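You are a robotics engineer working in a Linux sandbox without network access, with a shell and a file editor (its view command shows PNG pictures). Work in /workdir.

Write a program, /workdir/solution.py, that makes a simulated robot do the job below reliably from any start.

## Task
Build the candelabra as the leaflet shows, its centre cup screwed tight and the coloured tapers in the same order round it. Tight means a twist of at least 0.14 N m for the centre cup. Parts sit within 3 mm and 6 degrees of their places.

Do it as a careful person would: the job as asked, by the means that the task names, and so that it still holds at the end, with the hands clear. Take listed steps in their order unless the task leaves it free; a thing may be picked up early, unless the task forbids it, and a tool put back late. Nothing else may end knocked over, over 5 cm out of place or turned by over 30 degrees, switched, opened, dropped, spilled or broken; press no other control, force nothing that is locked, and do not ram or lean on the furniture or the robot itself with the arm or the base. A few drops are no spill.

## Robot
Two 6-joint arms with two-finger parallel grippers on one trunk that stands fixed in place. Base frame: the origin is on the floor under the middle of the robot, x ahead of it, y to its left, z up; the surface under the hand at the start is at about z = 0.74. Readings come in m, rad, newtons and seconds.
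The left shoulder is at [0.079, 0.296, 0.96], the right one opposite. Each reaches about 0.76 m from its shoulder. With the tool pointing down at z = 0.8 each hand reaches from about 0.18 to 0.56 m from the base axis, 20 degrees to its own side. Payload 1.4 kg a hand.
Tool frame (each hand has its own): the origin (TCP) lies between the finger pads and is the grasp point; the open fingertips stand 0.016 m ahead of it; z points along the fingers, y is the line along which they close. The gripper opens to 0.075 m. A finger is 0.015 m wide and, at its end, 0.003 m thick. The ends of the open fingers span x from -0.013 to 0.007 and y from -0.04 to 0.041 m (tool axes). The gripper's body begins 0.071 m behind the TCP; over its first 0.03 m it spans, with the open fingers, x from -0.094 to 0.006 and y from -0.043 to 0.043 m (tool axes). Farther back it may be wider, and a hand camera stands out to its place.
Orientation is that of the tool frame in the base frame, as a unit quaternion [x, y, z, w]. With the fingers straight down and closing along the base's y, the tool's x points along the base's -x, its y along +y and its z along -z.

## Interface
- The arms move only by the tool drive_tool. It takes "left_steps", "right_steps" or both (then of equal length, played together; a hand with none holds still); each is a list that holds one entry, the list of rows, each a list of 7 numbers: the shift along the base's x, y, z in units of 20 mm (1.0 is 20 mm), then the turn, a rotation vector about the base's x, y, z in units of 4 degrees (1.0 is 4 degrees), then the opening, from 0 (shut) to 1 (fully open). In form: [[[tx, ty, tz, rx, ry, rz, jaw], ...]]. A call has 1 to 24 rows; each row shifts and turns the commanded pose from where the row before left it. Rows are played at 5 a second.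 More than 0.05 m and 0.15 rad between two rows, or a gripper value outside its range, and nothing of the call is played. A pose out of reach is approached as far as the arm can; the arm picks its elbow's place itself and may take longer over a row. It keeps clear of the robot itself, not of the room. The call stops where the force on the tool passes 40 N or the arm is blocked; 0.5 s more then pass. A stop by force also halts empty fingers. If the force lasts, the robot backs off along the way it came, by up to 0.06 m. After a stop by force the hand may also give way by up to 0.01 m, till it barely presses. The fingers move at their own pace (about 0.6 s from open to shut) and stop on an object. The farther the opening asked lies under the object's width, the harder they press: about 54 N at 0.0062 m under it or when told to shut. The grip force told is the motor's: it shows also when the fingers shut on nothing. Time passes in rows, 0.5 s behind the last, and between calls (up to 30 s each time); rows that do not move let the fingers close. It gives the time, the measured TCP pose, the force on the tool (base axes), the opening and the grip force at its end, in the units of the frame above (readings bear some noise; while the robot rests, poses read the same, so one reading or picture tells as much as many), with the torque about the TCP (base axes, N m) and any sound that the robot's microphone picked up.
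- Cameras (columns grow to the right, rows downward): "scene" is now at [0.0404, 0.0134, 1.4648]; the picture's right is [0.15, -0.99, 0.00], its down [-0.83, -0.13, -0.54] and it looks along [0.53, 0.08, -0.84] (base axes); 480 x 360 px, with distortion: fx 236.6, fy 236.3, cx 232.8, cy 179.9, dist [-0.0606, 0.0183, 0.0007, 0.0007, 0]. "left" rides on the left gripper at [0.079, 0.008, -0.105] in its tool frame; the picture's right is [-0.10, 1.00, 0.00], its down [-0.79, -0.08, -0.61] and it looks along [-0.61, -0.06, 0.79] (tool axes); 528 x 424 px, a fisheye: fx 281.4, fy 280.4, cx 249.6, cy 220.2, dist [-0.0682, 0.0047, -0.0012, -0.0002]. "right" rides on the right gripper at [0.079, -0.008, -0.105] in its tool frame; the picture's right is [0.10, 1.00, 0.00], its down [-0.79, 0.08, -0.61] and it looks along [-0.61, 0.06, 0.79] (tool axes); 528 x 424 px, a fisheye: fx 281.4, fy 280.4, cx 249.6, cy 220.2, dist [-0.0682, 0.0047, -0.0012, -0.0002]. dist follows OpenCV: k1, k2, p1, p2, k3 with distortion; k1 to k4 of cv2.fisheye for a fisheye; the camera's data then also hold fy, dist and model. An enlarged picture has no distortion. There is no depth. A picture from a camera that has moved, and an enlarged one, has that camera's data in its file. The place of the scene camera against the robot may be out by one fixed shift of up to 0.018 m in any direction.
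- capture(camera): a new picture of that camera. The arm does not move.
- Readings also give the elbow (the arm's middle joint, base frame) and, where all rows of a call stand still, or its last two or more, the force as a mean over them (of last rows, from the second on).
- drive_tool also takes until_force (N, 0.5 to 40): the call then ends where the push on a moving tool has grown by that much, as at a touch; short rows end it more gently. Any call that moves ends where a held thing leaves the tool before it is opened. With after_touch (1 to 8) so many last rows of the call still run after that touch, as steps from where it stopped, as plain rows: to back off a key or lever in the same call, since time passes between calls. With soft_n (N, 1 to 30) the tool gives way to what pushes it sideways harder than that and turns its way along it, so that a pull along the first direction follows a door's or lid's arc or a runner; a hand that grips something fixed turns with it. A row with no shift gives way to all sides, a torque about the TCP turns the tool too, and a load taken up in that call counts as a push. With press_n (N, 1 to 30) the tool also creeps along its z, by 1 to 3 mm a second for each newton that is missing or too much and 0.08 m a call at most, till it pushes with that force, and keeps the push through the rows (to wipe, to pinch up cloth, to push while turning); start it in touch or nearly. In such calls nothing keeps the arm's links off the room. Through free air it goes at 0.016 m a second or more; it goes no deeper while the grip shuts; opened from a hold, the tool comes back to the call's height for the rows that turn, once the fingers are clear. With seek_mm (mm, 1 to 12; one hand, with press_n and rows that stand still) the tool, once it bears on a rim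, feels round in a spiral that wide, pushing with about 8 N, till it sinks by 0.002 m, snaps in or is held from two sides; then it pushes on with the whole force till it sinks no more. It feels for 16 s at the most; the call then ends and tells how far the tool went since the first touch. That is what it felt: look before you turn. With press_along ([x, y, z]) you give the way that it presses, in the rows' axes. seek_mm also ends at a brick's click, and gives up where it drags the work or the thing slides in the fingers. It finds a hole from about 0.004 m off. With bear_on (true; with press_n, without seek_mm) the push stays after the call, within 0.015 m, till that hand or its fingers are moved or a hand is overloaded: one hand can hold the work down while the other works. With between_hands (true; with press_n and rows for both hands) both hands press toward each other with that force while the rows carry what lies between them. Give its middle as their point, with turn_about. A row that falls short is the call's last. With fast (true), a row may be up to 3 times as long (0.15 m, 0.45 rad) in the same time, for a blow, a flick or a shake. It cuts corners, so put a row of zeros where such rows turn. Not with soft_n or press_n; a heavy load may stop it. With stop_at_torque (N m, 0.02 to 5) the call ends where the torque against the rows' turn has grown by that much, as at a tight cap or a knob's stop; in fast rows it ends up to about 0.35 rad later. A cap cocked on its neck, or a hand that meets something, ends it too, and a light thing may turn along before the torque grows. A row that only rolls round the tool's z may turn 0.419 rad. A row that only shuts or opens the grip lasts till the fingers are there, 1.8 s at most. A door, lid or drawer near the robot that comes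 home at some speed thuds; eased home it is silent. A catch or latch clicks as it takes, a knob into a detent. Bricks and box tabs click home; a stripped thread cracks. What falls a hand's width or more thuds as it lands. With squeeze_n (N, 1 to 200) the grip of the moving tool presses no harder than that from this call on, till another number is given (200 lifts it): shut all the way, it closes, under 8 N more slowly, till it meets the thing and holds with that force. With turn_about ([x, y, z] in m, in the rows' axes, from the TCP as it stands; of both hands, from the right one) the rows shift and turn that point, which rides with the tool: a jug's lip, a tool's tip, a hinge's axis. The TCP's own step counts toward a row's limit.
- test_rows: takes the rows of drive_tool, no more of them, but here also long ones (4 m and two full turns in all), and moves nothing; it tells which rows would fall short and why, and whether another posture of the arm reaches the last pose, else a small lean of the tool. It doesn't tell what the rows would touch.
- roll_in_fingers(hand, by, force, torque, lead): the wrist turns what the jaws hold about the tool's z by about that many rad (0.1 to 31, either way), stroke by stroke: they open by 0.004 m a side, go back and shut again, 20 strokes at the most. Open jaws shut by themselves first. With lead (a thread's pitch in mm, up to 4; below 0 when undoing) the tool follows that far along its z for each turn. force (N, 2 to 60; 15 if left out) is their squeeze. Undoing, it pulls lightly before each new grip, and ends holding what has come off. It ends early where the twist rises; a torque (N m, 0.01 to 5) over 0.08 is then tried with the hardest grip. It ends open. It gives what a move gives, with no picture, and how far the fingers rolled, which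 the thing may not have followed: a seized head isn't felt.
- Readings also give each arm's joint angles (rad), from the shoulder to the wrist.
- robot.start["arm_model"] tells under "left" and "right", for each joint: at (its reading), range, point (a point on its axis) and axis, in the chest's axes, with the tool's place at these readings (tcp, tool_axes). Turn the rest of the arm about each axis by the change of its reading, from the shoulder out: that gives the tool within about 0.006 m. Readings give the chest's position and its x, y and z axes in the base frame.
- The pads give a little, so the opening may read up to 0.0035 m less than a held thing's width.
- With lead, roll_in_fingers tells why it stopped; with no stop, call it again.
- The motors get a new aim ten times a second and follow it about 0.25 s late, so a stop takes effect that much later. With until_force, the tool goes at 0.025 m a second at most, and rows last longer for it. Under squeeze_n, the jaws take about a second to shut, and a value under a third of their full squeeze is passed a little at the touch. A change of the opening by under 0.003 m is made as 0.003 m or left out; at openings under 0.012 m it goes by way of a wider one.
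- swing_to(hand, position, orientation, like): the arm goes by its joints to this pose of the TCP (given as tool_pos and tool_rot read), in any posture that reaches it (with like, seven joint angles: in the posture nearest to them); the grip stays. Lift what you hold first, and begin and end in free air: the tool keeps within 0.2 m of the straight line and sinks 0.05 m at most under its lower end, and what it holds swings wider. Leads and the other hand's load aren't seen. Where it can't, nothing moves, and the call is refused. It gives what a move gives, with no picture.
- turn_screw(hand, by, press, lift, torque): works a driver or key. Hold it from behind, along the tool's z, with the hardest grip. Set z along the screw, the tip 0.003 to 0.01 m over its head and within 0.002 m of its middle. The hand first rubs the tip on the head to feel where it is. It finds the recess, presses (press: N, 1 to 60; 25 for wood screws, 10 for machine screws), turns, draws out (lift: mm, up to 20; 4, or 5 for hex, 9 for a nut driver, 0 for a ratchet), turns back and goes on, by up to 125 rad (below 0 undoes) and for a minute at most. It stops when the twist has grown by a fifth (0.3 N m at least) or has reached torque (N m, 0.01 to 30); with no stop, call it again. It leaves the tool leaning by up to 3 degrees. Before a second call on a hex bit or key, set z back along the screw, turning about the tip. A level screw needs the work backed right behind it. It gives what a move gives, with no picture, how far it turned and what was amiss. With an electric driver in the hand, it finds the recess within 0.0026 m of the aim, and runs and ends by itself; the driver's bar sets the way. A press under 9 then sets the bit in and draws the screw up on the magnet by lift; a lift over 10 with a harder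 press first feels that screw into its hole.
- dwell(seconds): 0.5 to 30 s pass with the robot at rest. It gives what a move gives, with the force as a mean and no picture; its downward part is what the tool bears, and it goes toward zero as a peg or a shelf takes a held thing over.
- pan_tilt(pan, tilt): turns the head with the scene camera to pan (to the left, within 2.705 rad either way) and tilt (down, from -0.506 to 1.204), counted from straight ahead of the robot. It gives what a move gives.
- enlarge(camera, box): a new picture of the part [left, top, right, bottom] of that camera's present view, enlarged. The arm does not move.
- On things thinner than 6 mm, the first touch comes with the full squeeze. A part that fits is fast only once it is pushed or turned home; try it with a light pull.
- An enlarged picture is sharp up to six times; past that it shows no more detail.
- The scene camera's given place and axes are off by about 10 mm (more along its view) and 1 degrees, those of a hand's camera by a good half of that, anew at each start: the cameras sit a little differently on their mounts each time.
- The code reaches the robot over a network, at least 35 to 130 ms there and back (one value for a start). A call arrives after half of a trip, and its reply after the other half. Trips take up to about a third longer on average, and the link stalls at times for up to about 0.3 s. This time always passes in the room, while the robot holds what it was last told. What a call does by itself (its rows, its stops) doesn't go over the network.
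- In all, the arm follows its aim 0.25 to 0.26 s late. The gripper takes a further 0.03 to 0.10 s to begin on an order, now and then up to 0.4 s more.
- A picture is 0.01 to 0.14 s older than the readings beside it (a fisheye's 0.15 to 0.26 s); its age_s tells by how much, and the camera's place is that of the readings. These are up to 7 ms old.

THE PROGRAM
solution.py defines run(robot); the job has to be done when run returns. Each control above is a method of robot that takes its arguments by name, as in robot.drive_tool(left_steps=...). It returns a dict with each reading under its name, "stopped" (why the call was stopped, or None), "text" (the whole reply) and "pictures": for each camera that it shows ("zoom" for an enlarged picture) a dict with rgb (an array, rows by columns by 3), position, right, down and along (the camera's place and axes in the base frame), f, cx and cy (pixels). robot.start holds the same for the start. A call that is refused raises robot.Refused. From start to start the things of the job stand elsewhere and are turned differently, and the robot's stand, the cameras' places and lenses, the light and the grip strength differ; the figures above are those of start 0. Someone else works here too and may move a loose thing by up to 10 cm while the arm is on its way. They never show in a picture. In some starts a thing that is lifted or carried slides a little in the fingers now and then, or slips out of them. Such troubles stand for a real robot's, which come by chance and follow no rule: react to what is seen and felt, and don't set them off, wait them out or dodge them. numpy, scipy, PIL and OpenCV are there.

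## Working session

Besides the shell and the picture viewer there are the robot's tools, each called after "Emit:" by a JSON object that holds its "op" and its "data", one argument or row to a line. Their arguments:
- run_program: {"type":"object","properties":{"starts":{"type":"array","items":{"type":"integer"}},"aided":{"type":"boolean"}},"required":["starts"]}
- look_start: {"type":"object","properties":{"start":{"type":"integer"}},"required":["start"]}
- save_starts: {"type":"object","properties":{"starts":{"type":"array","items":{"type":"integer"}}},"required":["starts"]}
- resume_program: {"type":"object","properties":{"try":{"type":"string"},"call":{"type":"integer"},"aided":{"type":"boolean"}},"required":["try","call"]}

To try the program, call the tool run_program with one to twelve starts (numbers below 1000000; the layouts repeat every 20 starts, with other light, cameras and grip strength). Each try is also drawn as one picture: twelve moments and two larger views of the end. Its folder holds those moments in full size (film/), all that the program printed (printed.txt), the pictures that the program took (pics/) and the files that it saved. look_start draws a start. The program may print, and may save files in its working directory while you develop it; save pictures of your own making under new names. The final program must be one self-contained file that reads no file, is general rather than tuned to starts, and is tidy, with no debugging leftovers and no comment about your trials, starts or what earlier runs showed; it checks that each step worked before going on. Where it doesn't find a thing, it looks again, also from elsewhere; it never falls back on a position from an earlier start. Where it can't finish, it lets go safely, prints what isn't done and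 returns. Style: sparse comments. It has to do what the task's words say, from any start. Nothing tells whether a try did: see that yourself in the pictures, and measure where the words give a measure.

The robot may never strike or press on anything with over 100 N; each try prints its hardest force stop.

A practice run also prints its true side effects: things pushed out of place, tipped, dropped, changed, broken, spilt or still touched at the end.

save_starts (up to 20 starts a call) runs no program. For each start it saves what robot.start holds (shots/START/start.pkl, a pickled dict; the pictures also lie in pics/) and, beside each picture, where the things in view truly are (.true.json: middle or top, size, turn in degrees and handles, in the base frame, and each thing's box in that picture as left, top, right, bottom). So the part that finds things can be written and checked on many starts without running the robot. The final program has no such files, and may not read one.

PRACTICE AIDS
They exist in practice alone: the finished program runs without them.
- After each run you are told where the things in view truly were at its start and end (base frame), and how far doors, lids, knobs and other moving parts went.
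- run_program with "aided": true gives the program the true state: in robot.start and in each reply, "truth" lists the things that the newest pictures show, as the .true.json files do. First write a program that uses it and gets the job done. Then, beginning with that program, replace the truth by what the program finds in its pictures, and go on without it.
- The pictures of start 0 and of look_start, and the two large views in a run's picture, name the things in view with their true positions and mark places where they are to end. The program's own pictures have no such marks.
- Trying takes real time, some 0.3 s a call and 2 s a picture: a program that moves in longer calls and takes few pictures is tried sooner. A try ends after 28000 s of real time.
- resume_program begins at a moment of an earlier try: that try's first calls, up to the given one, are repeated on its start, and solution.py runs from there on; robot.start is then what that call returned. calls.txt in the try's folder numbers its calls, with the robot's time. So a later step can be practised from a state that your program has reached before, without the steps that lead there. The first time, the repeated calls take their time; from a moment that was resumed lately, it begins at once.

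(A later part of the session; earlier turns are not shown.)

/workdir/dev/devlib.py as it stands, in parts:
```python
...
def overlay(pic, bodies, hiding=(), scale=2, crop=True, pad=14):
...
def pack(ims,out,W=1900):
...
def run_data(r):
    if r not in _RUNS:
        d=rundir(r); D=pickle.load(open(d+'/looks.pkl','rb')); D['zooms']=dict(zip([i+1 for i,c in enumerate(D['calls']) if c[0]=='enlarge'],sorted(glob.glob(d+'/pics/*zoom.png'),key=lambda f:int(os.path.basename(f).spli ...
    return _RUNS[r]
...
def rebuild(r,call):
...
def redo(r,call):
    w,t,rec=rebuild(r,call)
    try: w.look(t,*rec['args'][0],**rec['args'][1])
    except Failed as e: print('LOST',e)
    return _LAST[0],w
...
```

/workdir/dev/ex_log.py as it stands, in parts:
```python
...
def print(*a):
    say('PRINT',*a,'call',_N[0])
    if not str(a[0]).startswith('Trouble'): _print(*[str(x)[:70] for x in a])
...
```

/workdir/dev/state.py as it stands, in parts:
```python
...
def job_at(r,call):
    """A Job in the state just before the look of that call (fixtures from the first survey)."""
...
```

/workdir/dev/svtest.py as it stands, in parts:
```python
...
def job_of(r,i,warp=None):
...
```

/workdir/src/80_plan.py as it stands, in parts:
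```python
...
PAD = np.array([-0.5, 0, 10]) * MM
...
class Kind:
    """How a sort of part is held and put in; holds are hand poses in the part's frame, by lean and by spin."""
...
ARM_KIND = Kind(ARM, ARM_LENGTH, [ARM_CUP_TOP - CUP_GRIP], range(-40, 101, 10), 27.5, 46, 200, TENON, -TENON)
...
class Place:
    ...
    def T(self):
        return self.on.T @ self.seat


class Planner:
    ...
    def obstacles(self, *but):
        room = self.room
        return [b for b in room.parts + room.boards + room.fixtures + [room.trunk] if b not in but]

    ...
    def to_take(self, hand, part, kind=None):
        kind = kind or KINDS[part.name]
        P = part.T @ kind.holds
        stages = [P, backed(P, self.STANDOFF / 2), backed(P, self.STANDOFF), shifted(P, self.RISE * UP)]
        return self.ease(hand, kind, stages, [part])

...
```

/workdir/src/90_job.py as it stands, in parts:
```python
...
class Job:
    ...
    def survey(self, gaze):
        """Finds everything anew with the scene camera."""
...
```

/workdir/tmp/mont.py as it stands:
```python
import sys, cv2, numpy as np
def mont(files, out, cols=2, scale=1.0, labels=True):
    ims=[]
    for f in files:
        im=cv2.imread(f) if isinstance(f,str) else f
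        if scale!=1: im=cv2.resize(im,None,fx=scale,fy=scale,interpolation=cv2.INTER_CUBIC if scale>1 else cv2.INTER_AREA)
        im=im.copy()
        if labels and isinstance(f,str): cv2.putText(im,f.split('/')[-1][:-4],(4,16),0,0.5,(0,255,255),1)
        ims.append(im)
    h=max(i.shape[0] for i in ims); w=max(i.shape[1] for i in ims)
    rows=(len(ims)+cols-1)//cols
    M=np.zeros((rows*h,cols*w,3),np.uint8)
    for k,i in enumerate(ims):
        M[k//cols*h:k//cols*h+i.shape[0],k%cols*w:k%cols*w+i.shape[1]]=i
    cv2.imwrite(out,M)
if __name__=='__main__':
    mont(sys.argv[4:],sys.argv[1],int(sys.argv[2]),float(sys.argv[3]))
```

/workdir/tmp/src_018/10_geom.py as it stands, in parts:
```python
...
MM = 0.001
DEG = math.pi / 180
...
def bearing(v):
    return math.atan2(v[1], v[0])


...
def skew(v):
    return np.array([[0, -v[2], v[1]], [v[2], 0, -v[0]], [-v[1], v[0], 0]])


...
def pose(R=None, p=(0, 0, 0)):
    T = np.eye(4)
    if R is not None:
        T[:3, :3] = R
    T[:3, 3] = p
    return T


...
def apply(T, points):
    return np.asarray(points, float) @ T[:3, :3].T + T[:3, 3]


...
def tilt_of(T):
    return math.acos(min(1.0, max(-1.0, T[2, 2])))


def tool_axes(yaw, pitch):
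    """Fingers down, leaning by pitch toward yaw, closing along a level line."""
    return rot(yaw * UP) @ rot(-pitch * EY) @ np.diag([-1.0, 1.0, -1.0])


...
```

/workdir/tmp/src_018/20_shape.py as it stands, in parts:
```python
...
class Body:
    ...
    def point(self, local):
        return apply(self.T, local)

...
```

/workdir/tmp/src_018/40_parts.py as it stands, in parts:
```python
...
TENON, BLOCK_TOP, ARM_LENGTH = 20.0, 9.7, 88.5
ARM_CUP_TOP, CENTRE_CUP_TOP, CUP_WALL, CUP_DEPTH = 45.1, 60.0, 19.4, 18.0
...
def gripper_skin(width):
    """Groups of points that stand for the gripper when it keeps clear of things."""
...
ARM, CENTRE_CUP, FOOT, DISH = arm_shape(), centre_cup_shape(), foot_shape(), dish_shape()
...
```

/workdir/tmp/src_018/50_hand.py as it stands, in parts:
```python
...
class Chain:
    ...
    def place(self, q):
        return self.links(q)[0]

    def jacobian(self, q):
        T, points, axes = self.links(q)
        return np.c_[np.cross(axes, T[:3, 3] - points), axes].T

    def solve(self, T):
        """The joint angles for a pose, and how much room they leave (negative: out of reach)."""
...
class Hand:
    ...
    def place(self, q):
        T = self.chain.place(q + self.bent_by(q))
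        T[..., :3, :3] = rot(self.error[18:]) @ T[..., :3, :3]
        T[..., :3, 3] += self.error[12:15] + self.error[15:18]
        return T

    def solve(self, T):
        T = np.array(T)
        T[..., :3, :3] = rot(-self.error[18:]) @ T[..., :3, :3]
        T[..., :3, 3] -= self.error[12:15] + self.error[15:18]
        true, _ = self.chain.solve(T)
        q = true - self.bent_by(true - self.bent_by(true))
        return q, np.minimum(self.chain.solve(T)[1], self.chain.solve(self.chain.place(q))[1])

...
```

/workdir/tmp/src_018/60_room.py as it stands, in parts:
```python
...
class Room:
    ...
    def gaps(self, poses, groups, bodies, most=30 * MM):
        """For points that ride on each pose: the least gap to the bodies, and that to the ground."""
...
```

View /workdir/tmp/a.png

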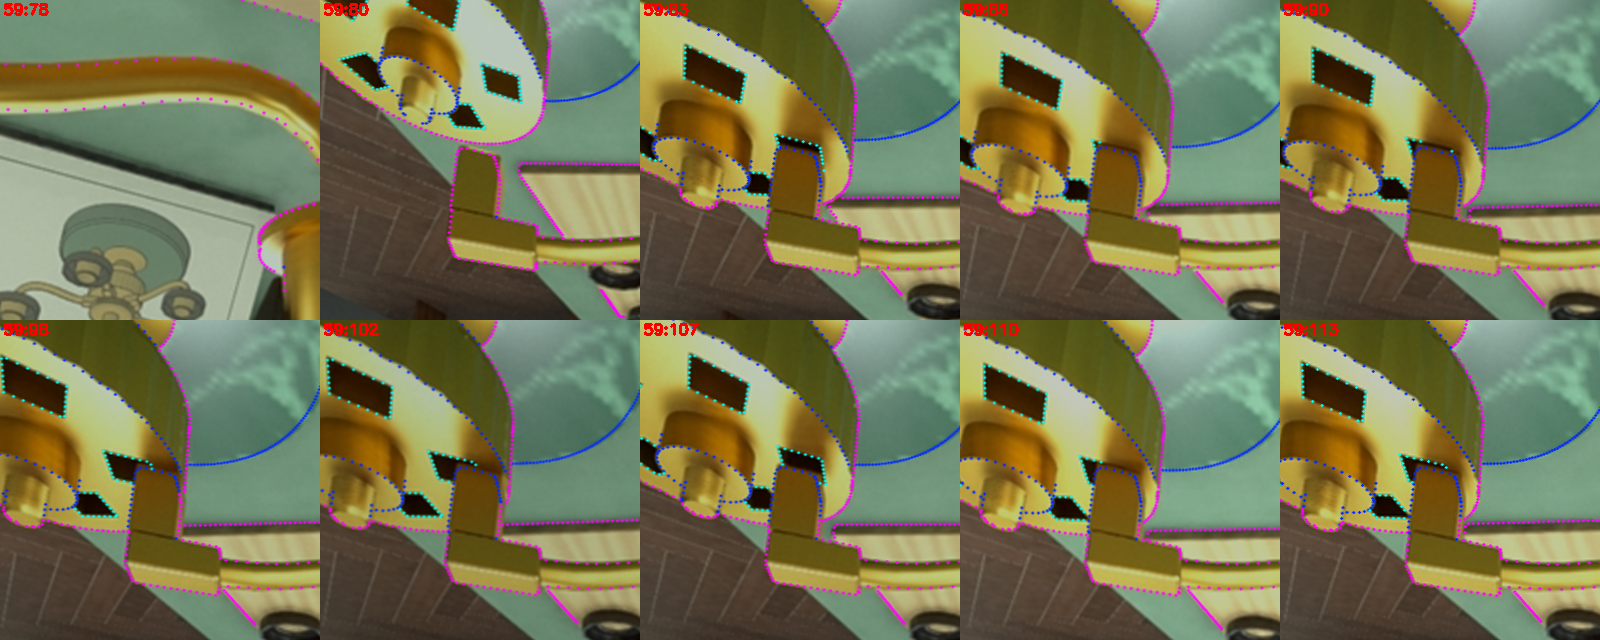

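```bash
cd /workdir; cat > tmp/t.py <<'E'
exec(open('dev/devlib.py').read())
np.set_printoptions(precision=1,suppress=True)
D=run_data('019_start59')
for s in D['sends']:
    if 80<=s['call']<=114:
        a=np.array(s['aims']); print(s['call'],len(a),'lag0',s['lag0']*1e3,'aim-q0',(a[-1]-s['q0'])*1e3,'moved',(s['q1']-s['q0'])*1e3,'left',(a[-1]-s['q1'])*1e3)
print(s['q0'], [x for x in D['sends'] if x['call']<100][-1]['q1']/DEG)
w,t,rec=rebuild('019_start59',95); h=w.hand
J=h.chain.jacobian(h.q); pt=apply(h.held.seat,ARM_KIND.tip); J[:3]-=skew(h.T[:3,:3]@pt)@J[3:]
np.set_printoptions(precision=2); print(J); print(h.chain.low/DEG,h.chain.high/DEG, h.held.T[:3,0])
E
python3 tmp/t.py; awk '/>> mount arm call 78/,/call 114/' runs/019_start59/log.txt | grep drive_tool | cut -c1-200
```

```text
81 3 lag0 [ 3.3 10.  -7.   5.5 -6.5 -6. ] aim-q0 [   9.3  -18.6  137.5 -156.5   -8.9   20.5] moved [   7.2   -4.6  125.  -153.5   -2.7   17.4] left [  2.1 -14.1  12.5  -3.   -6.2   3.1]
82 1 lag0 [  3.3 -10.    7.   -5.5  -6.5   6. ] aim-q0 [  3.3 -15.2  14.6  -5.5  -6.5 -10. ] moved [-1.1 -0.3  6.6 -2.5 -0.1  0. ] left [  4.4 -14.9   8.   -2.9  -6.5 -10.1]
85 2 lag0 [ 2.8 -9.5  7.  -5.5 -6.  -6. ] aim-q0 [ 15.7  -9.5  31.1 -32.5  36.6 -12.2] moved [ 7.3 -4.1  6.2 -6.7 16.7 -9.1] left [  8.4  -5.4  24.9 -25.8  20.   -3.1]
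88 26 lag0 [  8.4  -5.4  24.9 -25.8  20.   -3.1] aim-q0 [ 10.9  33.2 -22.8  15.   21.    3.7] moved [  6.5  12.6 -22.6  17.3   8.9  -4.6] left [ 4.4 20.5 -0.1 -2.3 12.1  8.3]
92 1 lag0 [ 4.4 20.5 -0.1 -2.3 12.1  8.3] aim-q0 [  4.4 -18.1  -0.1  13.8  11.1  13.1] moved [ 1.4 -1.3 -5.4 18.   3.9  0. ] left [  3.  -16.8   5.2  -4.2   7.2  13.1]
93 1 lag0 [  3.3 -10.8  -7.    5.5   6.5   6. ] aim-q0 [  3.3 -12.6 -10.8   5.5   6.5   6. ] moved [ -0.7   1.2 -10.5   9.3  -0.3  -0.1] left [  4.  -13.8  -0.3  -3.9   6.8   6.1]
94 1 lag0 [  2.8 -10.3  -7.    5.5   6.    6. ] aim-q0 [  2.8 -10.3  -9.3   5.5   6.    6. ] moved [-0.6 -0.9 -0.  -0.3 -1.  -0.2] left [ 3.4 -9.4 -9.3  5.8  7.1  6.2]
97 3 lag0 [  2.8 -10.8  -6.5   5.    6.    6. ] aim-q0 [  2.8  38.2  -6.5 -20.4   6.    6. ] moved [  2.    7.    4.  -35.1   2.9   9.8] left [  0.8  31.1 -10.5  14.7   3.1  -3.8]
100 25 lag0 [  0.8  31.1 -10.5  14.7   3.1  -3.8] aim-q0 [ 0.8 15.4 13.3  4.2  2.4  0.9] moved [ -1.  -12.3  22.1 -14.2  -5.3  -3.3] left [ 1.8 27.7 -8.7 18.4  7.7  4.2]
104 2 lag0 [ 1.8 27.7 -8.7 18.4  7.7  4.2] aim-q0 [  1.8  27.7 -20.2  39.4  13.2   4.2] moved [  1.7  10.6 -17.3  23.9   7.1   5.7] left [ 0.  17.1 -2.9 15.5  6.1 -1.5]
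105 1 lag0 [ 3.3 10.8 -7.   5.5  6.5  6.5] aim-q0 [  3.3  10.8 -20.5  29.5  13.    6.5] moved [-0.3 -0.9 -0.1 18.5  5.6 -0.3] left [  3.6  11.7 -20.4  11.    7.4   6.7]
106 1 lag0 [ 2.8 10.3 -6.5  5.5  6.5  6. ] aim-q0 [  2.8  10.3 -19.3  10.3   6.5   6. ] moved [ -1.1   4.1 -22.3  13.8  -0.6   0.1] left [ 3.9  6.2  3.1 -3.5  7.2  5.9]
109 3 lag0 [ 2.8 10.8 -7.   5.5  6.   5.9] aim-q0 [  2.8  38.2  -7.  -17.9   6.   -9.4] moved [  1.6  12.1  -3.4 -12.6  -0.1  -5.1] left [ 1.2 26.1 -3.6 -5.3  6.1 -4.2]
112 23 lag0 [ 1.2 26.1 -3.6 -5.3  6.1 -4.2] aim-q0 [ -1.3   0.4  39.4 -30.4  -6.9   1.9] moved [ -5.  -27.8  50.4 -45.1 -19.2   0. ] left [  3.7  28.1 -11.   14.7  12.3   1.9]
[ 0.9  0.6  1.9  0.3  1.8 -1.7] [ 21.1  41.   72.   45.3  55.6 -58.6]
[[-0.21 -0.12 -0.31 -0.27  0.09 -0.11]
 [-0.36  0.05  0.12  0.1   0.17 -0.07]
 [-0.   -0.39 -0.22  0.03 -0.06  0.05]
 [ 0.    0.36  0.36  0.36  0.88 -0.06]
 [ 0.    0.93  0.93  0.93 -0.34  0.63]
 [-1.    0.    0.    0.    0.35  0.77]]
[-148.  -88.    2.  -88.    2. -118.] [173. 118. 175.  88. 178. 118.] [ 0.91 -0.4   0.  ]
   #79 drive_tool t=78.5 l n=19 F=[-2.1 0.1 -1.6] w=26.9  
   #81 drive_tool t=80.5 l n=4 F=[2.1 -1.1 -0.6] w=26.9  
   #82 drive_tool t=81.5 l n=2 F=[1.3 -1.1 -1.9] w=26.9  
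   #85 drive_tool t=83.7 l n=3 F=[3.4 0.4 2.8] w=26.9  
   #88 drive_tool t=90.2 l n=24 F=[3.9 0.1 0.2] w=26.9  
   #89 drive_tool t=91.4 l n=3 F=[-2.1 0.4 1.3] w=26.9  
   #92 drive_tool t=93.5 l n=2 F=[-0.5 0.5 -0.7] w=26.9  
   #93 drive_tool t=94.5 l n=2 F=[-3.0 0.4 -1.5] w=26.9  
   #94 drive_tool t=95.5 l n=2 F=[0.0 -1.0 -2.5] w=26.9  
   #97 drive_tool t=98.1 l n=4 F=[0.8 0.3 2.2] w=26.9  
   #100 drive_tool t=104.7 l n=24 F=[2.2 -1.3 1.6] w=26.9  
   #101 drive_tool t=105.7 l n=2 F=[-1.6 0.2 0.0] w=26.9  
   #104 drive_tool t=107.9 l n=3 F=[-2.8 0.1 -0.7] w=26.9  
   #105 drive_tool t=109.0 l n=2 F=[-2.2 1.4 -0.9] w=26.9  
   #106 drive_tool t=110.0 l n=2 F=[-2.9 0.7 -1.5] w=26.9  
   #109 drive_tool t=112.4 l n=4 F=[-1.5 1.0 1.8] w=26.9  
   #112 drive_tool t=118.8 l n=24 F=[-2.2 0.0 0.6] w=26.9  
```

```bash
cd /workdir; awk '/call 15[0-9]|call 16[0-9]/,/call 182/' runs/019_start56/log.txt | cut -c1-200 | tail -32; cat > tmp/t.py <<'E'
exec(open('dev/state.py').read())
ims=[]
for i in (0,1):
    job,pic,s,held=job_of('019_start56',i); job.survey(())
    ims.append(overlay(pic,job.room.parts,(),1,False)[:420,:760])
    for b in job.room.parts:
        if b.name=='arm' and not b.on: print(b.p,b.T[:3,:3],tilt_of(b.T)/DEG)
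for c in (166,168):
    fit,w=redo('019_start56',min(x['call'] for x in run_data('019_start56')['looks'] if x['call']>=c)); ims.append(overlay(fit.pictures[0],fit.shown,fit.others,1,False))
pack(ims,'tmp/a.png',1600)
print([ (b.shape.half, b.p, bearing(b.T[:3,0])/DEG) for b in job.room.boards])
E
python3 tmp/t.py
```

```text
>> take arm   call 164
   route 2 nodes
   #165 drive_tool t=241.9 l n=16 F=[-2.7 -1.4 1.7] w=46.0  
LOOK #166 ok arm moved [2.1 2.5 3.4] [-2.8 0.2 0.5] ar0.78/323 bo0.74/97 te0.00/0 wh0.00/0 or0.00/0 0.2s
   #167 drive_tool t=243.6 l n=4 F=[-2.8 -2.3 0.2] w=46.0  
LOOK #168 ok arm moved [-0.2 -2.5 0.4] [-0.6 1.9 -0.6] ar0.72/327 bo0.80/61 pi0.00/0 bl0.00/0 ye0.00/0 0.2s
   #169 drive_tool t=245.3 l n=4 F=[-3.3 -2.6 0.9] w=46.0  
   #170 drive_tool t=246.3 l n=2 F=[-1.1 0.0 0.2] w=46.0  
   #171 drive_tool t=247.3 l n=2 F=[0.9 0.0 -0.2] w=46.0  
   #172 drive_tool t=248.3 l n=2 F=[-1.0 -1.5 -0.3] w=46.0  
   #173 drive_tool t=249.5 l n=1 F=[-1.3 -0.6 -0.2] w=0.0  
   #174 drive_tool t=250.7 l n=1 F=[-1.0 -0.5 -0.4] w=46.0  
PRINT Trouble: the fingers did not close on the arm. call 174
   #175 drive_tool t=252.3 l n=5 F=[3.0 1.6 -0.1] w=46.0  
   route 1 nodes
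   #176 drive_tool t=256.3 l n=16 F=[0.5 -0.4 0.1] w=46.0  
SURVEY call 182 found 19 members 4 foot [0.400 0.156 0.740] 67  6s ['yellow', 'orange', 'pink', 'blue', 'teal']
[0.3939 0.4039 0.7585] [[-0.3476  0.3178  0.8821]
 [-0.9332 -0.0255 -0.3585]
 [-0.0914 -0.9478  0.3054]] 72.2156563830583
[0.6711 0.4611 0.765 ] [[-0.1197 -0.9928 -0.0071]
 [ 0.9648 -0.118   0.235 ]
 [-0.2342  0.0213  0.972 ]] 13.599689607872651
[0.6652 0.4631 0.7469] [[ 0.1456  0.0193  0.9892]
 [ 0.9793 -0.1452 -0.1413]
 [ 0.1409  0.9892 -0.0401]] 92.29648677067858
[(array([0.1324, 0.1082]), array([0.5003, 0.463 , 0.74  ]), -0.6198076147655065), (array([0.1425, 0.1238]), array([ 0.4933, -0.1275,  0.74  ]), -0.6983394085153337)]
```

View /workdir/tmp/a.png

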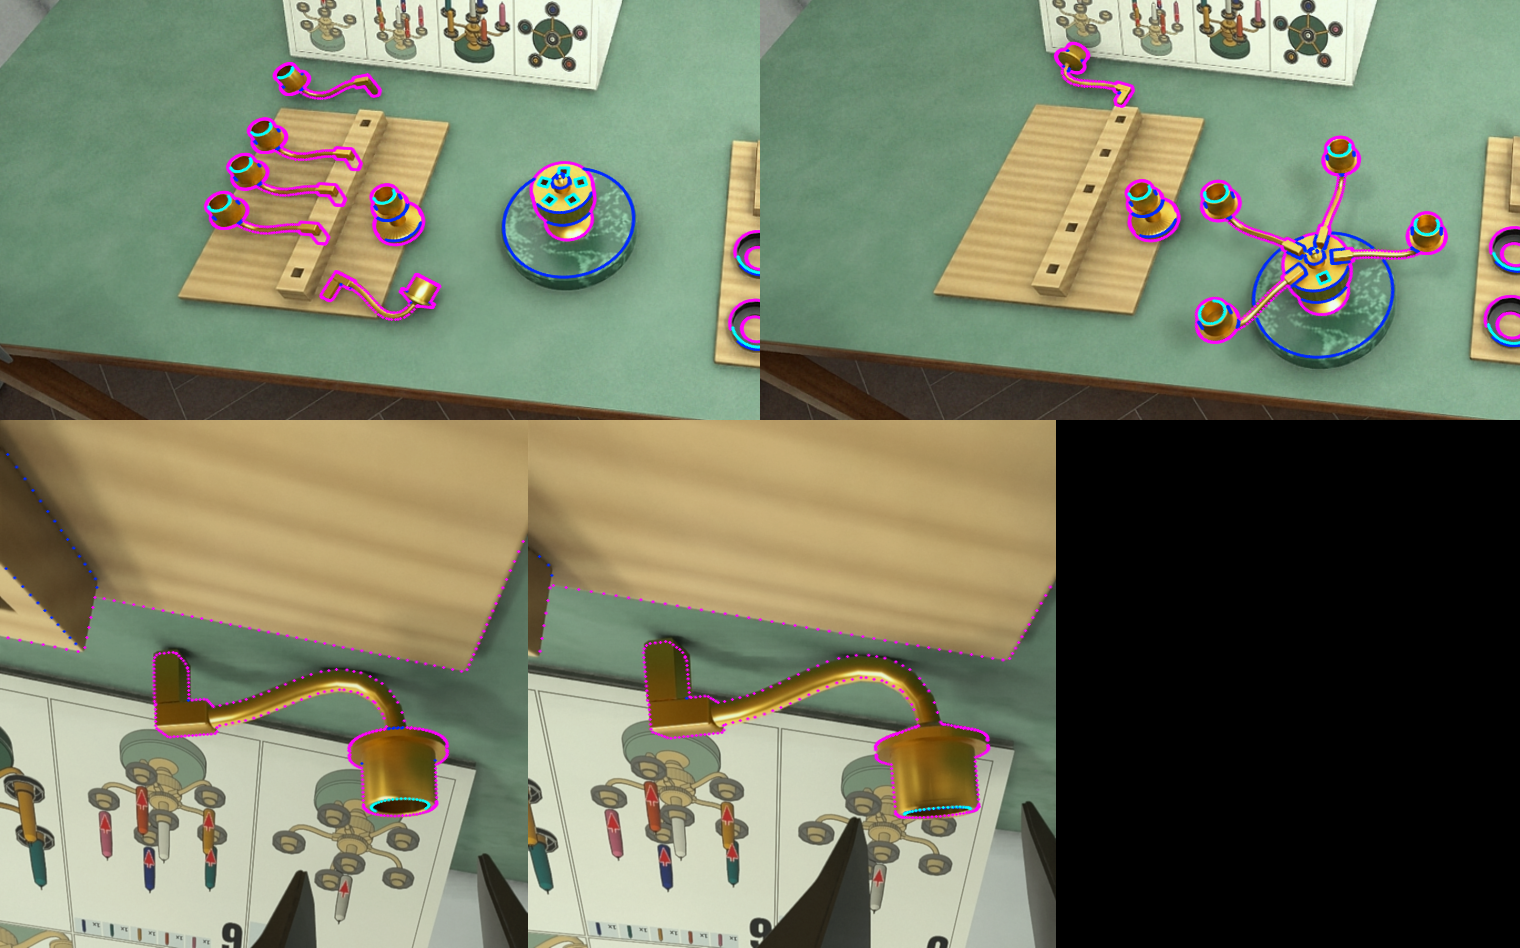

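```bash
cd /workdir; cat > tmp/t.py <<'E'
exec(open('dev/state.py').read())
job,pic,s,held=job_of('019_start56',1); job.survey(())
arm=[b for b in job.room.parts if b.name=='arm' and not b.on][0]; h=job.workers[0].hand; pl=job.planner
print(job.card.p, bearing(job.card.T[:3,0])/DEG, arm.point([(0.0885,0,0.024),(0.0885,0,0.045),(0.044,0,0),(0,0,0)]))
K=Kind(ARM, ARM_LENGTH, [ARM_CUP_TOP - CUP_WALL - 1.8], range(0, 171, 10), 36.8, 54, 200)
P=arm.T@K.holds
room=h.solve(P)[1]
things,ground=job.room.gaps(P,K.fingers,pl.obstacles(arm),16*MM)
for i,j in np.argwhere((room>0.03)&(ground.reshape(room.shape)>-3*MM)): print(i*10,j*15,'%.2f'%room[i,j],'%.1f %.1f'%(things.reshape(room.shape)[i,j]/MM,ground.reshape(room.shape)[i,j]/MM), '%.2f'%pl.to_take(h,arm,K)[i,j])
E
python3 tmp/t.py; cat src/10_geom.py | sed -n 1,189p | grep -n "^def \|^class \|^[A-Z]" | head -60; grep -n -A8 "^def tool_axes" src/*.py
```

```text
[0.7125 0.1769 0.74  ] -2.941731236484413 [[0.7018 0.5464 0.7584]
 [0.7226 0.5434 0.7575]
 [0.6716 0.5062 0.7531]
 [0.6652 0.4631 0.7469]]
15:MM = 0.001
16:DEG = math.pi / 180
17:TABLE = 0.74
18:BOARD = TABLE + 8 * MM
19:EX, EY, UP = np.eye(3)
20:HANDS = ("left", "right")
23:class Failed(Exception):
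27:class Stopped(Failed):
33:def norm(v):
37:def unit(v):
42:def wrap(angle, period=2 * math.pi):
46:def bearing(v):
50:def heading(angle):
54:def skew(v):
58:def rot(v):
62:def log_rot(R):
70:def align(a, b):
76:def pose(R=None, p=(0, 0, 0)):
84:def inv(T):
88:def apply(T, points):
92:def shifted(T, by):
98:def backed(T, by):
103:def levelled(T, z):
107:def nudged(T, step):
111:def between(A, B):
116:def turned_about(T, point, R):
120:def tilt_of(T):
124:def tool_axes(yaw, pitch):
129:class Picture:
185:def sample(image, pixels):
src/10_geom.py:124:def tool_axes(yaw, pitch):
src/10_geom.py-125-    """Fingers down, leaning by pitch toward yaw, closing along a level line."""
src/10_geom.py-126-    return rot(yaw * UP) @ rot(-pitch * EY) @ np.diag([-1.0, 1.0, -1.0])
src/10_geom.py-127-
src/10_geom.py-128-
src/10_geom.py-129-class Picture:
src/10_geom.py-130-    """A picture, and the pose of its camera on the body that carries it."""
src/10_geom.py-131-
src/10_geom.py-132-    def __init__(self, data, carrier, mount):
```

```bash
cd /workdir; cat > tmp/t.py <<'E'
exec(open('dev/state.py').read())
job,pic,s,held=job_of('019_start56',1); job.survey(())
arm=[b for b in job.room.parts if b.name=='arm' and not b.on][0]; h=job.workers[0].hand; pl=job.planner
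np.set_printoptions(precision=2)
for r in (.55,.58,.61,.64,.67,.7):
    print(r,np.array([h.solve(pose(tool_axes(0,l*DEG),h.chain.base+(r,0,.765)))[1] for l in range(0,81,10)]))
for l in range(0,81,10):
    T=pose(tool_axes(0,l*DEG),(0.5,0.15,0)); T[:3,3]-=T[:3,:3]@PAD
    print(l,[round(apply(T,g)[:,2].min()/MM) for g in gripper_skin(40)])
E
python3 tmp/t.py
```

```text
0.55 [-0.84 -0.31  0.18  0.62  1.01  1.19  0.85  0.51  0.19]
0.58 [-1.24 -0.68 -0.16  0.31  0.72  1.06  0.94  0.61  0.3 ]
0.61 [-1.65 -1.07 -0.52 -0.02  0.41  0.77  1.04  0.71  0.4 ]
0.64 [-2.09 -1.48 -0.91 -0.38  0.09  0.47  0.76  0.82  0.51]
0.67 [-2.55 -1.91 -1.31 -0.75 -0.26  0.14  0.46  0.67  0.63]
0.7 [-3.03 -2.36 -1.73 -1.15 -0.63 -0.2   0.13  0.36  0.47]
0 [-6, 35, -6, 35, 81, 210, 111, 115, 98]
10 [-7, 33, -7, 33, 79, 208, 111, 102, 80]
20 [-7, 30, -7, 30, 74, 201, 108, 85, 59]
30 [-8, 27, -8, 27, 67, 187, 101, 66, 36]
40 [-8, 22, -8, 22, 58, 167, 91, 45, 12]
50 [-8, 17, -8, 17, 47, 142, 79, 23, -12]
60 [-7, 11, -7, 11, 35, 113, 64, 0, -35]
70 [-7, 5, -7, 5, 22, 81, 47, -23, -58]
80 [-6, -1, -6, -1, 8, 46, 29, -46, -79]
```

```bash
cd /workdir; cat > tmp/t.py <<'E'
exec(open('dev/state.py').read())
j,rec=job_at('019_start58',498); h=j.workers[0].hand
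D=run_data('019_start58')
s=[s for s in D['sends'] if s['call'] in (498,499)][0]
np.set_printoptions(precision=3)
for q in s['aims']: T=h.place(q)@h.held.seat; print(T[:3,3],round(tilt_of(T)/DEG))
print((h.place(s['q1'])@h.held.seat)[:3,3])
E
python3 tmp/t.py; grep -h "left the tool" runs/01[0-9]_*/log.txt | grep drive_tool | cut -c1-120; grep -c "" /dev/null; grep -l "left the tool" runs/01[0-9]_*/log.txt
```

```text
[ 0.4   -0.201  0.814] 2
[ 0.407 -0.197  0.847] 4
[ 0.412 -0.191  0.88 ] 7
[ 0.419 -0.179  0.904] 8
[ 0.438 -0.153  0.917] 7
[ 0.453 -0.124  0.924] 7
[ 0.465 -0.094  0.932] 7
[ 0.474 -0.063  0.94 ] 7
[ 0.481 -0.032  0.95 ] 7
[ 0.485 -0.     0.961] 7
[0.486 0.031 0.973] 7
[0.484 0.061 0.986] 6
[0.479 0.09  1.   ] 5
[0.472 0.119 1.015] 3
[0.462 0.145 1.033] 2
[0.469 0.146 0.992] 0
[0.472 0.145 0.958] 0
[0.47  0.143 0.925] 0
[0.464 0.143 0.892] 0
[ 0.462 -0.097  0.929]
   #1214 drive_tool t=1944.0 l n=14 F=[-0.7 -0.5 1.4] w=0.0 stopped in row 14 (left hand): the held thing left the tool;
   #1368 drive_tool t=2212.6 l n=6 F=[0.1 -0.1 -0.6] w=0.0 stopped in row 6 (left hand): the held thing left the tool; t
   #167 drive_tool t=205.4 l n=24 F=[1.1 1.0 -0.5] w=0.0 stopped in row 5 (left hand): the held thing left the tool; the
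   #101 drive_tool t=143.3 l n=6 F=[-0.6 -0.6 -1.7] w=0.0 stopped in row 6 (left hand): the held thing left the tool; th
   #613 drive_tool t=883.1 r n=17 F=[-0.6 -0.7 0.1] w=18.9 stopped in row 10 (right hand): the held thing left the tool;
   #70 drive_tool t=119.4 l n=6 F=[1.4 -0.4 -1.3] w=0.0 stopped in row 6 (left hand): the held thing left the tool; the 
   #204 drive_tool t=345.2 l n=6 F=[0.0 0.2 -0.4] w=0.0 stopped in row 6 (left hand): the held thing left the tool; the 
   #499 drive_tool t=818.0 l n=20 F=[0.2 0.9 -0.1] w=15.0 stopped in row 8 (left hand): the held thing left the tool; th
   #528 drive_tool t=785.6 r n=12 F=[-0.8 -0.9 -0.7] w=31.0 stopped in row 5 (right hand): the held thing left the tool;
0
runs/016_start21/log.txt
runs/016_start29/log.txt
runs/018_start44/log.txt
runs/018_start48/log.txt
runs/019_start54/log.txt
runs/019_start58/log.txt
runs/019_start64/log.txt
```

```bash
cd /workdir; cat > tmp/fin.py <<'E'
import re,glob,numpy as np,collections
R=collections.defaultdict(list)
for d in sorted(glob.glob('runs/01[89]_*')):
    last=None
    for l in open(d+'/log.txt'):
        if m:=re.match(r'>> mount (\w+)',l): what=m[1] if m[1] in('arm','dish','centre') else 'taper'; last=None
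        if m:=re.match(r'   (?:lower|wiggle) to (\S+): \[(\S+) (\S+) (\S+)\] \[(\S+) (\S+) (\S+)\]',l): last=[float(x) for x in m.groups()]
        if (m:=re.match(r'   mount RESULT (.*?) (ok|CROOKED)(.*)',l)) and last:
            R[what].append(last)
            if m[2]!='ok' or abs(last[3]-5*(what=='centre'))>2.2 or np.hypot(*last[1:3])>2.5: print(d[-11:],what,last,m[1],m[2])
for k,v in R.items():
    v=np.array(v); print(k,len(v),'z',np.percentile(v[:,3],[0,2,50,98,100]),'aside',np.percentile(np.hypot(v[:,1],v[:,2]),[50,98,100]).round(1))
E
python3 tmp/fin.py; cat dev/ed.py; cat dev/ex_log.py
```

```text
018_start40 taper [-4.0, -0.8, -0.3, -2.8, -0.6, 3.8, -0.4] white ok
018_start40 taper [-4.0, -2.9, -0.5, -1.4, 0.4, 3.4, 0.7] pink ok
018_start42 dish [-4.0, 1.0, -2.7, 0.3, 1.5, -0.2, -0.6] dish ok
018_start42 taper [-4.0, -3.9, -0.5, -0.6, -0.6, 1.3, 0.3] teal ok
018_start42 taper [-4.0, -3.6, -0.6, -0.1, -0.1, 2.1, -0.2] yellow ok
018_start43 taper [-4.0, -2.7, 0.1, -2.3, -0.1, 2.5, 0.7] white ok
018_start44 taper [-4.0, -2.8, -0.2, -0.7, -0.9, 2.8, -0.5] pink ok
018_start44 taper [-4.0, -4.9, -0.7, -1.5, -0.7, 4.3, 0.0] yellow ok
018_start44 taper [-4.0, -5.8, -0.1, 0.6, 1.5, 7.1, 0.5] orange ok
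018_start45 taper [-4.0, -0.6, -0.4, -2.4, -0.5, 2.7, -0.2] white ok
018_start45 taper [-4.0, -0.8, -3.0, -1.3, -1.9, -0.1, -0.7] yellow ok
018_start45 taper [-4.0, -2.6, -0.3, -1.3, -0.0, 6.3, 0.3] orange ok
018_start46 taper [-1.7, 4.2, -0.2, 0.7, 0.8, -1.1, 0.8] white ok
018_start46 taper [-4.0, -0.9, -3.9, -1.6, -4.4, 1.3, 0.6] yellow ok
018_start46 taper [-4.0, -4.5, -0.5, -1.6, 0.1, 2.1, -0.3] orange ok
018_start47 dish [-4.0, 1.7, -2.2, 0.2, 1.3, 0.6, 0.4] dish ok
018_start47 taper [-4.0, -3.6, -0.3, -0.5, -0.3, 2.0, -0.6] white ok
018_start47 taper [-4.0, -0.7, -2.8, -1.1, -4.9, 0.6, -0.4] yellow ok
018_start47 taper [-4.0, -5.4, -0.6, -1.7, -1.6, 1.3, -0.5] pink ok
018_start48 arm [-4.0, 0.6, 0.8, 0.2, 0.2, -0.2, 0.2] arm CROOKED
018_start48 taper [-4.0, -5.4, 0.2, -1.6, -0.3, 4.3, -1.9] white CROOKED
018_start48 taper [-4.0, -5.5, -0.4, -1.5, -0.6, 4.4, -0.5] white ok
018_start48 taper [-4.0, -4.9, 0.0, -1.8, 0.4, 3.0, 0.7] orange ok
018_start48 taper [-4.0, -3.0, 0.0, -1.5, 0.9, 2.7, -0.9] pink ok
018_start49 taper [-4.0, -0.1, -0.5, -2.8, -0.6, 1.2, -0.9] white ok
018_start49 taper [-4.0, -8.5, -0.4, -0.9, -1.1, 6.8, -0.3] yellow ok
018_start49 taper [-4.0, -5.4, -0.0, -1.3, 2.6, 4.7, 1.4] orange ok
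018_start50 arm [-4.0, 0.7, 0.1, -3.2, 0.1, -1.9, -0.3] arm ok
018_start50 taper [-4.0, -2.8, -0.4, -0.9, -0.7, 3.2, -0.4] orange ok
018_start50 taper [-4.0, -1.7, 0.1, -2.4, -0.4, 4.0, 0.6] pink ok
019_start52 centre [-0.7, -0.6, 0.0, 2.7, -0.4, 0.1, 0.0] centre cup ok
019_start52 dish [-4.0, 2.4, 2.3, -0.5, 0.1, -0.6, -0.2] dish ok
019_start52 dish [-5.1, 1.6, 4.4, -0.2, 0.5, -0.2, 0.0] dish ok
019_start52 taper [-4.0, -3.0, -0.5, -1.4, -0.2, 1.4, -0.4] orange ok
019_start53 centre [0.2, -0.7, 0.1, 2.5, -0.4, -0.0, 0.3] centre cup ok
019_start53 taper [-4.0, -4.7, -0.1, -1.5, -0.3, 1.1, -0.1] orange ok
019_start55 centre [1.0, -0.5, 0.1, 2.3, -0.5, 0.1, -0.7] centre cup ok
019_start55 dish [-0.9, 2.5, -1.5, -0.0, -0.0, -0.3, -0.8] dish ok
019_start55 taper [-4.0, -5.3, -0.2, -1.8, -0.1, 4.8, -0.3] white ok
019_start55 taper [-4.0, -5.6, -0.4, -1.9, -1.3, 2.6, -0.2] yellow ok
019_start55 taper [-4.0, -3.4, -0.0, -1.4, -0.1, 4.2, 0.4] pink ok
019_start57 taper [-4.0, -5.1, -0.3, -0.3, -0.9, 4.6, 0.7] white ok
019_start57 taper [-4.0, -4.7, -0.3, -1.8, -0.4, 2.7, -0.3] yellow ok
019_start61 arm [-12.0, -0.9, 0.1, 4.5, -0.1, 2.9, -0.3] arm ok
019_start61 taper [-4.0, -3.9, -0.3, -1.0, -1.6, 4.7, -0.0] pink ok
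019_start61 taper [-5.8, -3.1, -0.0, -0.7, -0.3, 0.4, 0.5] yellow ok
019_start61 taper [-4.0, -5.6, -0.2, -1.3, -2.0, 6.7, -1.0] orange ok
019_start64 centre [1.0, -0.6, 0.1, 2.0, -0.5, -0.2, -0.6] centre cup ok
019_start64 taper [-4.0, -7.3, -1.0, -0.6, -0.6, 5.0, -1.1] white ok
019_start64 taper [-4.0, -2.6, -0.3, -0.3, -1.2, 2.2, -0.5] teal ok
019_start64 taper [-4.0, -5.7, -0.6, 0.0, 0.2, 5.3, 0.1] pink ok
019_start64 taper [-4.0, -5.7, -0.5, -1.5, 0.6, 4.6, 1.1] yellow ok
019_start64 taper [-4.0, 2.4, 0.2, -2.5, 1.5, 0.7, -0.7] orange ok
019_start66 taper [-4.0, -3.4, -0.3, 0.1, 0.1, 1.0, 1.6] teal CROOKED
019_start66 taper [-4.0, -2.7, 0.3, -1.8, 1.7, 0.4, -1.2] orange ok
019_start71 taper [-5.8, -2.8, -0.3, -0.9, -1.1, 2.2, 0.5] orange ok
019_start71 taper [-4.0, -4.4, -0.7, -1.6, -0.3, 1.8, 0.6] pink ok
019_start71 taper [-4.0, -4.0, -0.7, -1.3, -0.4, 4.1, -0.6] teal ok
arm 108 z [-3.2   -1.716 -0.25   0.986  4.5  ] aside [0.7 1.2 1.4]
centre 19 z [2.    2.108 4.    5.556 5.7  ] aside [0.2 1.  1.1]
dish 113 z [-1.2   -0.5    0.7    1.776  2.1  ] aside [0.8 2.9 4.7]
taper 110 z [-2.8   -2.482 -1.2    0.6    0.8  ] aside [1.7 5.8 8.5]
def sub(f,a,b,n=1):
    s=open(f).read(); assert a in s,(f,a); open(f,'w').write(s.replace(a,b) if n==0 else s.replace(a,b,n))
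def cut(f,a,b,new):
    s=open(f).read(); i=s.index(a); j=s.index(b,i) if b else len(s); open(f,'w').write(s[:i]+new+s[j:])
G,SH,F,PA,H,R,S,P,W,J=['/workdir/src/'+n+'.py' for n in '10_geom 20_shape 30_fit 40_parts 50_hand 60_room 70_survey 80_plan 85_work 90_job'.split()]
X='/workdir/dev/ex_log.py'
import pickle, time, traceback, os
_LOG=open('log.txt','w'); _N=[0]; _POSES=[]; _CALLS=[]; _SENDS=[]; _T0=time.time()
def say(*a): _LOG.write(' '.join(str(x) for x in a)+chr(10)); _LOG.flush()
def _f(v,n=1): return '['+' '.join('%.*f'%(n,x) for x in np.ravel(v))+']'
_call=Link.call
def _logged_call(self,name,**k):
    _N[0]+=1
    r=_call(self,name,**k); _CALLS.append((name,k,{**r,'pictures':{c:{a:b for a,b in d.items() if a!='rgb'} for c,d in r.get('pictures',{}).items()}}))
    if name not in ('enlarge',):
        side='right' if 'right_steps' in k or k.get('hand')=='right' else 'left'
        say('   #%d %s t=%.1f %s n=%s F=%s w=%.1f %s'%(_N[0],name,r.get('t',0),side[0],len(k.get(side+'_steps',[[]])[0]),_f(r.get(side+'_contact_force',[])),1e3*r.get(side+'_gripper_width',0),r.get('stopped') or ''), [l for l in r['text'].split(chr(10)) if 'sound' in l or 'reach' in l] if 'sound' in r['text'] or 'out of reach' in r['text'] else '')
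    return r
Link.call=_logged_call
def _draw(fit,name):
    ims=[]
    for pic in fit.pictures:
        im=np.ascontiguousarray(pic.rgb[...,::-1]).copy()
        for e in fit.edges:
            if e.picture is pic:
                for p,w in zip(e.view()[0],e.linear(1.0)[1]):
                    cv2.circle(im,(int(p[0]*16),int(p[1]*16)),10,(255,0,255) if w>.5 else (255,60,0),-1,cv2.LINE_AA,4)
        cv2.putText(im,name,(4,16),0,.5,(0,0,255),1); ims.append(im)
    H=max(i.shape[0] for i in ims); cv2.imwrite('o%s.jpg'%name.split()[0],np.hstack([np.pad(i,((0,H-i.shape[0]),(0,0),(0,0))) for i in ims]),[1,88])
_look=Worker.look; _grade=Fit.grade; _LAST=[None]
def _g(self): _grade(self); _LAST[0]=self
Fit.grade=_g
_restore=Fit.restore
def _logged_look(self,target,*a,**k):
    h=self.hand; T0=h.T.copy(); rel0=inv(h.T)@target.T; seat0=h.held.seat.copy() if h.held else None; t=time.process_time()
    state=[(b.name,b.T.copy(),b.doubt,None if not b.on else (self.room.boards+self.room.parts+[h.body]).index(b.on) if b.on in self.room.boards+self.room.parts+[h.body] else -2,None if b.seat is None else b.seat.copy()) for b in self.room.boards+self.room.parts]
    rec=dict(state=state,side=h.side,q=h.q.copy(),error=h.error.copy(),doubt=h.doubt.copy(),mount=h.view.mount,width=h.width,target=(self.room.boards+self.room.parts).index(target),args=(a,k),call=_N[0]+1,lag=h.lag.copy(),T0=T0,held=h.held and h.held.name)
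    ok=False
    try:
        r=_look(self,target,*a,**k); ok=True; return r
    finally:
        fit=_LAST[0]; d=between(rel0,inv(h.T)@target.T); rec.update(ok=ok,T=h.T.copy()); _POSES.append(rec)
        rec['cam']=_CALLS[rec['call']-1][2]['pictures'].get('zoom',{}); rec['gain']=h.link.gains[h.side]; rec['gain2']=h.link.gains['scene']; rec['above']=_POSES2.get(_N[0])
        s='LOOK #%d %s %s moved %s %s'%(rec['call'],'ok' if ok else 'LOST',target.name,_f(d[:3]/MM),_f(d[3:]/DEG))
        if h.held: d=between(seat0,h.held.seat); s+=' held %s %s'%(_f(d[:3]/MM),_f(d[3:]/DEG))
        say(s,' '.join('%s%.2f/%d'%(b.name[:2],b.match,fit.sought[b]) for b in fit.shown[:5]),'%.1fs'%(time.process_time()-t))
        if not ok or len(_POSES)%3==0: _draw(fit,'%04d %s'%(rec['call'],target.name))
Worker.look=_logged_look
def _wrap(cls,name,show=None):
    f=getattr(cls,name)
    def g(self,*a,**k):
        if not show: say('>>',name,*[getattr(x,'name','') for x in a],'call',_N[0])
        r=f(self,*a,**k)
        if show: say('  ',name,show(self,r,*a))
        return r
    setattr(cls,name,g)
for _n in ('take','mount','slide_foot','screw','lay_down'): _wrap(Worker,_n)
_wrap(Worker,'mount',lambda s,r,p:'RESULT %s %s %s'%(p.name,'ok' if p.part else 'CROOKED',_f(between(p.part.on.T@p.part.seat,p.part.T)/np.repeat([MM,DEG],3)) if p.part else ''))
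_wrap(Worker,'twist',lambda s,r,foot,a,*k:'%.0f z %.2f yaw %.1f tq %.2f'%(a/DEG,(s.hand.held.p[2]-foot.p[2])/MM,bearing(foot.T[:3,0])/DEG,s.hand.reading('torque')[2]))
_wrap(Job,'next_move',lambda s,r,*a:'none' if not r else '%s %s at %s tilt %.0f lean %.0f -> %s'%(r[0].hand.side,r[1].name,_f(r[1].p,3),tilt_of(r[1].T)/DEG,180-tilt_of(r[2])/DEG,_f(r[3].T[:3,3],3)))
_mosaic=Room.mosaic; _MOS=[]
def _m(self,*a):
    p=_mosaic(self,*a); _MOS.append(p); cv2.imwrite('m%04d.png'%_N[0],p.rgb[...,::-1]); _SURVEYS.append(dict(call=_N[0],f=p.f,centre=p.centre,mount=p.mount,head=self.head.T.copy(),parts=[(b.name,b.T.copy(),b.on and b.on.name) for b in self.parts])); return p
Room.mosaic=_m; _SURVEYS=[]
_survey=Job.survey
def _s(self,g):
    t=time.process_time(); _survey(self,g); pic=_MOS[-1]; fit=Fit([pic],self.room.parts,[],self.room.boards); fit.trace()
    for e in fit.edges: e.search(3)
    _draw(fit,'%04d survey'%_N[0]); _SURVEYS[-1]['found']=[(b.name,b.T.copy(),b.on and b.on.name) for b in self.room.parts]
    say('SURVEY call %d found %d members %d foot %s %.0f  %.0fs'%(_N[0],len(self.room.parts),len(self.members()),_f(self.foot.p,3),bearing(self.foot.T[:3,0])/DEG,time.process_time()-t),[p.name for p in self.tapers])
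Job.survey=_s
_print=print
def print(*a):
    say('PRINT',*a,'call',_N[0])
    if not str(a[0]).startswith('Trouble'): _print(*[str(x)[:70] for x in a])
def _off(self,r,place,spin,*a):
    part=self.hand.held; g=place.T@spin; tip=KINDS[part.name].tip
    return 'to %.1f: %s %s'%(np.ravel(a[0])[-1]/MM,_f((apply(inv(g),part.point(tip))-tip)/MM),_f(log_rot(g[:3,:3].T@part.T[:3,:3])/DEG))+(' R' if len(a)>2 and a[2] else ' C' if len(a)>2 else '')
_wrap(Worker,'lower',_off); _wrap(Worker,'wiggle',_off)
_above=Worker.from_above
def _ab(self,fit,pic,wanted):
    h=self.hand; rel=lambda:apply(inv(wanted[0].T),wanted[-1].point(KINDS[wanted[-1].name].tip)); p0=rel(); r=_above(self,fit,pic,wanted)
    _POSES2[_N[0]]=dict(head=self.room.head.T.copy(),mount=pic.mount,f=pic.f,centre=pic.centre)
    say('   above',r is not fit,_f((rel()-p0)/MM),' '.join('%s%.2f/%d'%(e.body.name[:2],e.linear(1.0)[1].mean(),len(e.local)) for e in r.edges if e.picture is pic and e.body in wanted)); return r
Worker.from_above=_ab; _POSES2={}
_wrap(Worker,'scan',lambda s,r,*a:str(r)); _wrap(Hand,'ease_off')
_wrap(Planner,'route',lambda s,r,*a:'%d nodes'%len(r))
_send=Hand.send
def _logged_send(self,aims,*a,**k):
    rec=dict(side=self.side,q0=self.q.copy(),lag0=self.lag.copy(),aims=np.array(aims),call=_N[0]+1,held=self.held and self.held.name); _SENDS.append(rec)
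    try: return _send(self,aims,*a,**k)
    finally: rec.update(q1=self.q.copy())
Hand.send=_logged_send
_run=run
def run(robot):
    try: _run(robot)
    except Exception: say(traceback.format_exc()); _print(traceback.format_exc()[-200:])
    pickle.dump(dict(surveys=_SURVEYS,looks=_POSES,calls=_CALLS,sends=_SENDS,start={k:v for k,v in robot.start.items() if k!='truth'}),open('looks.pkl','wb')); say('real',time.time()-_T0)
```

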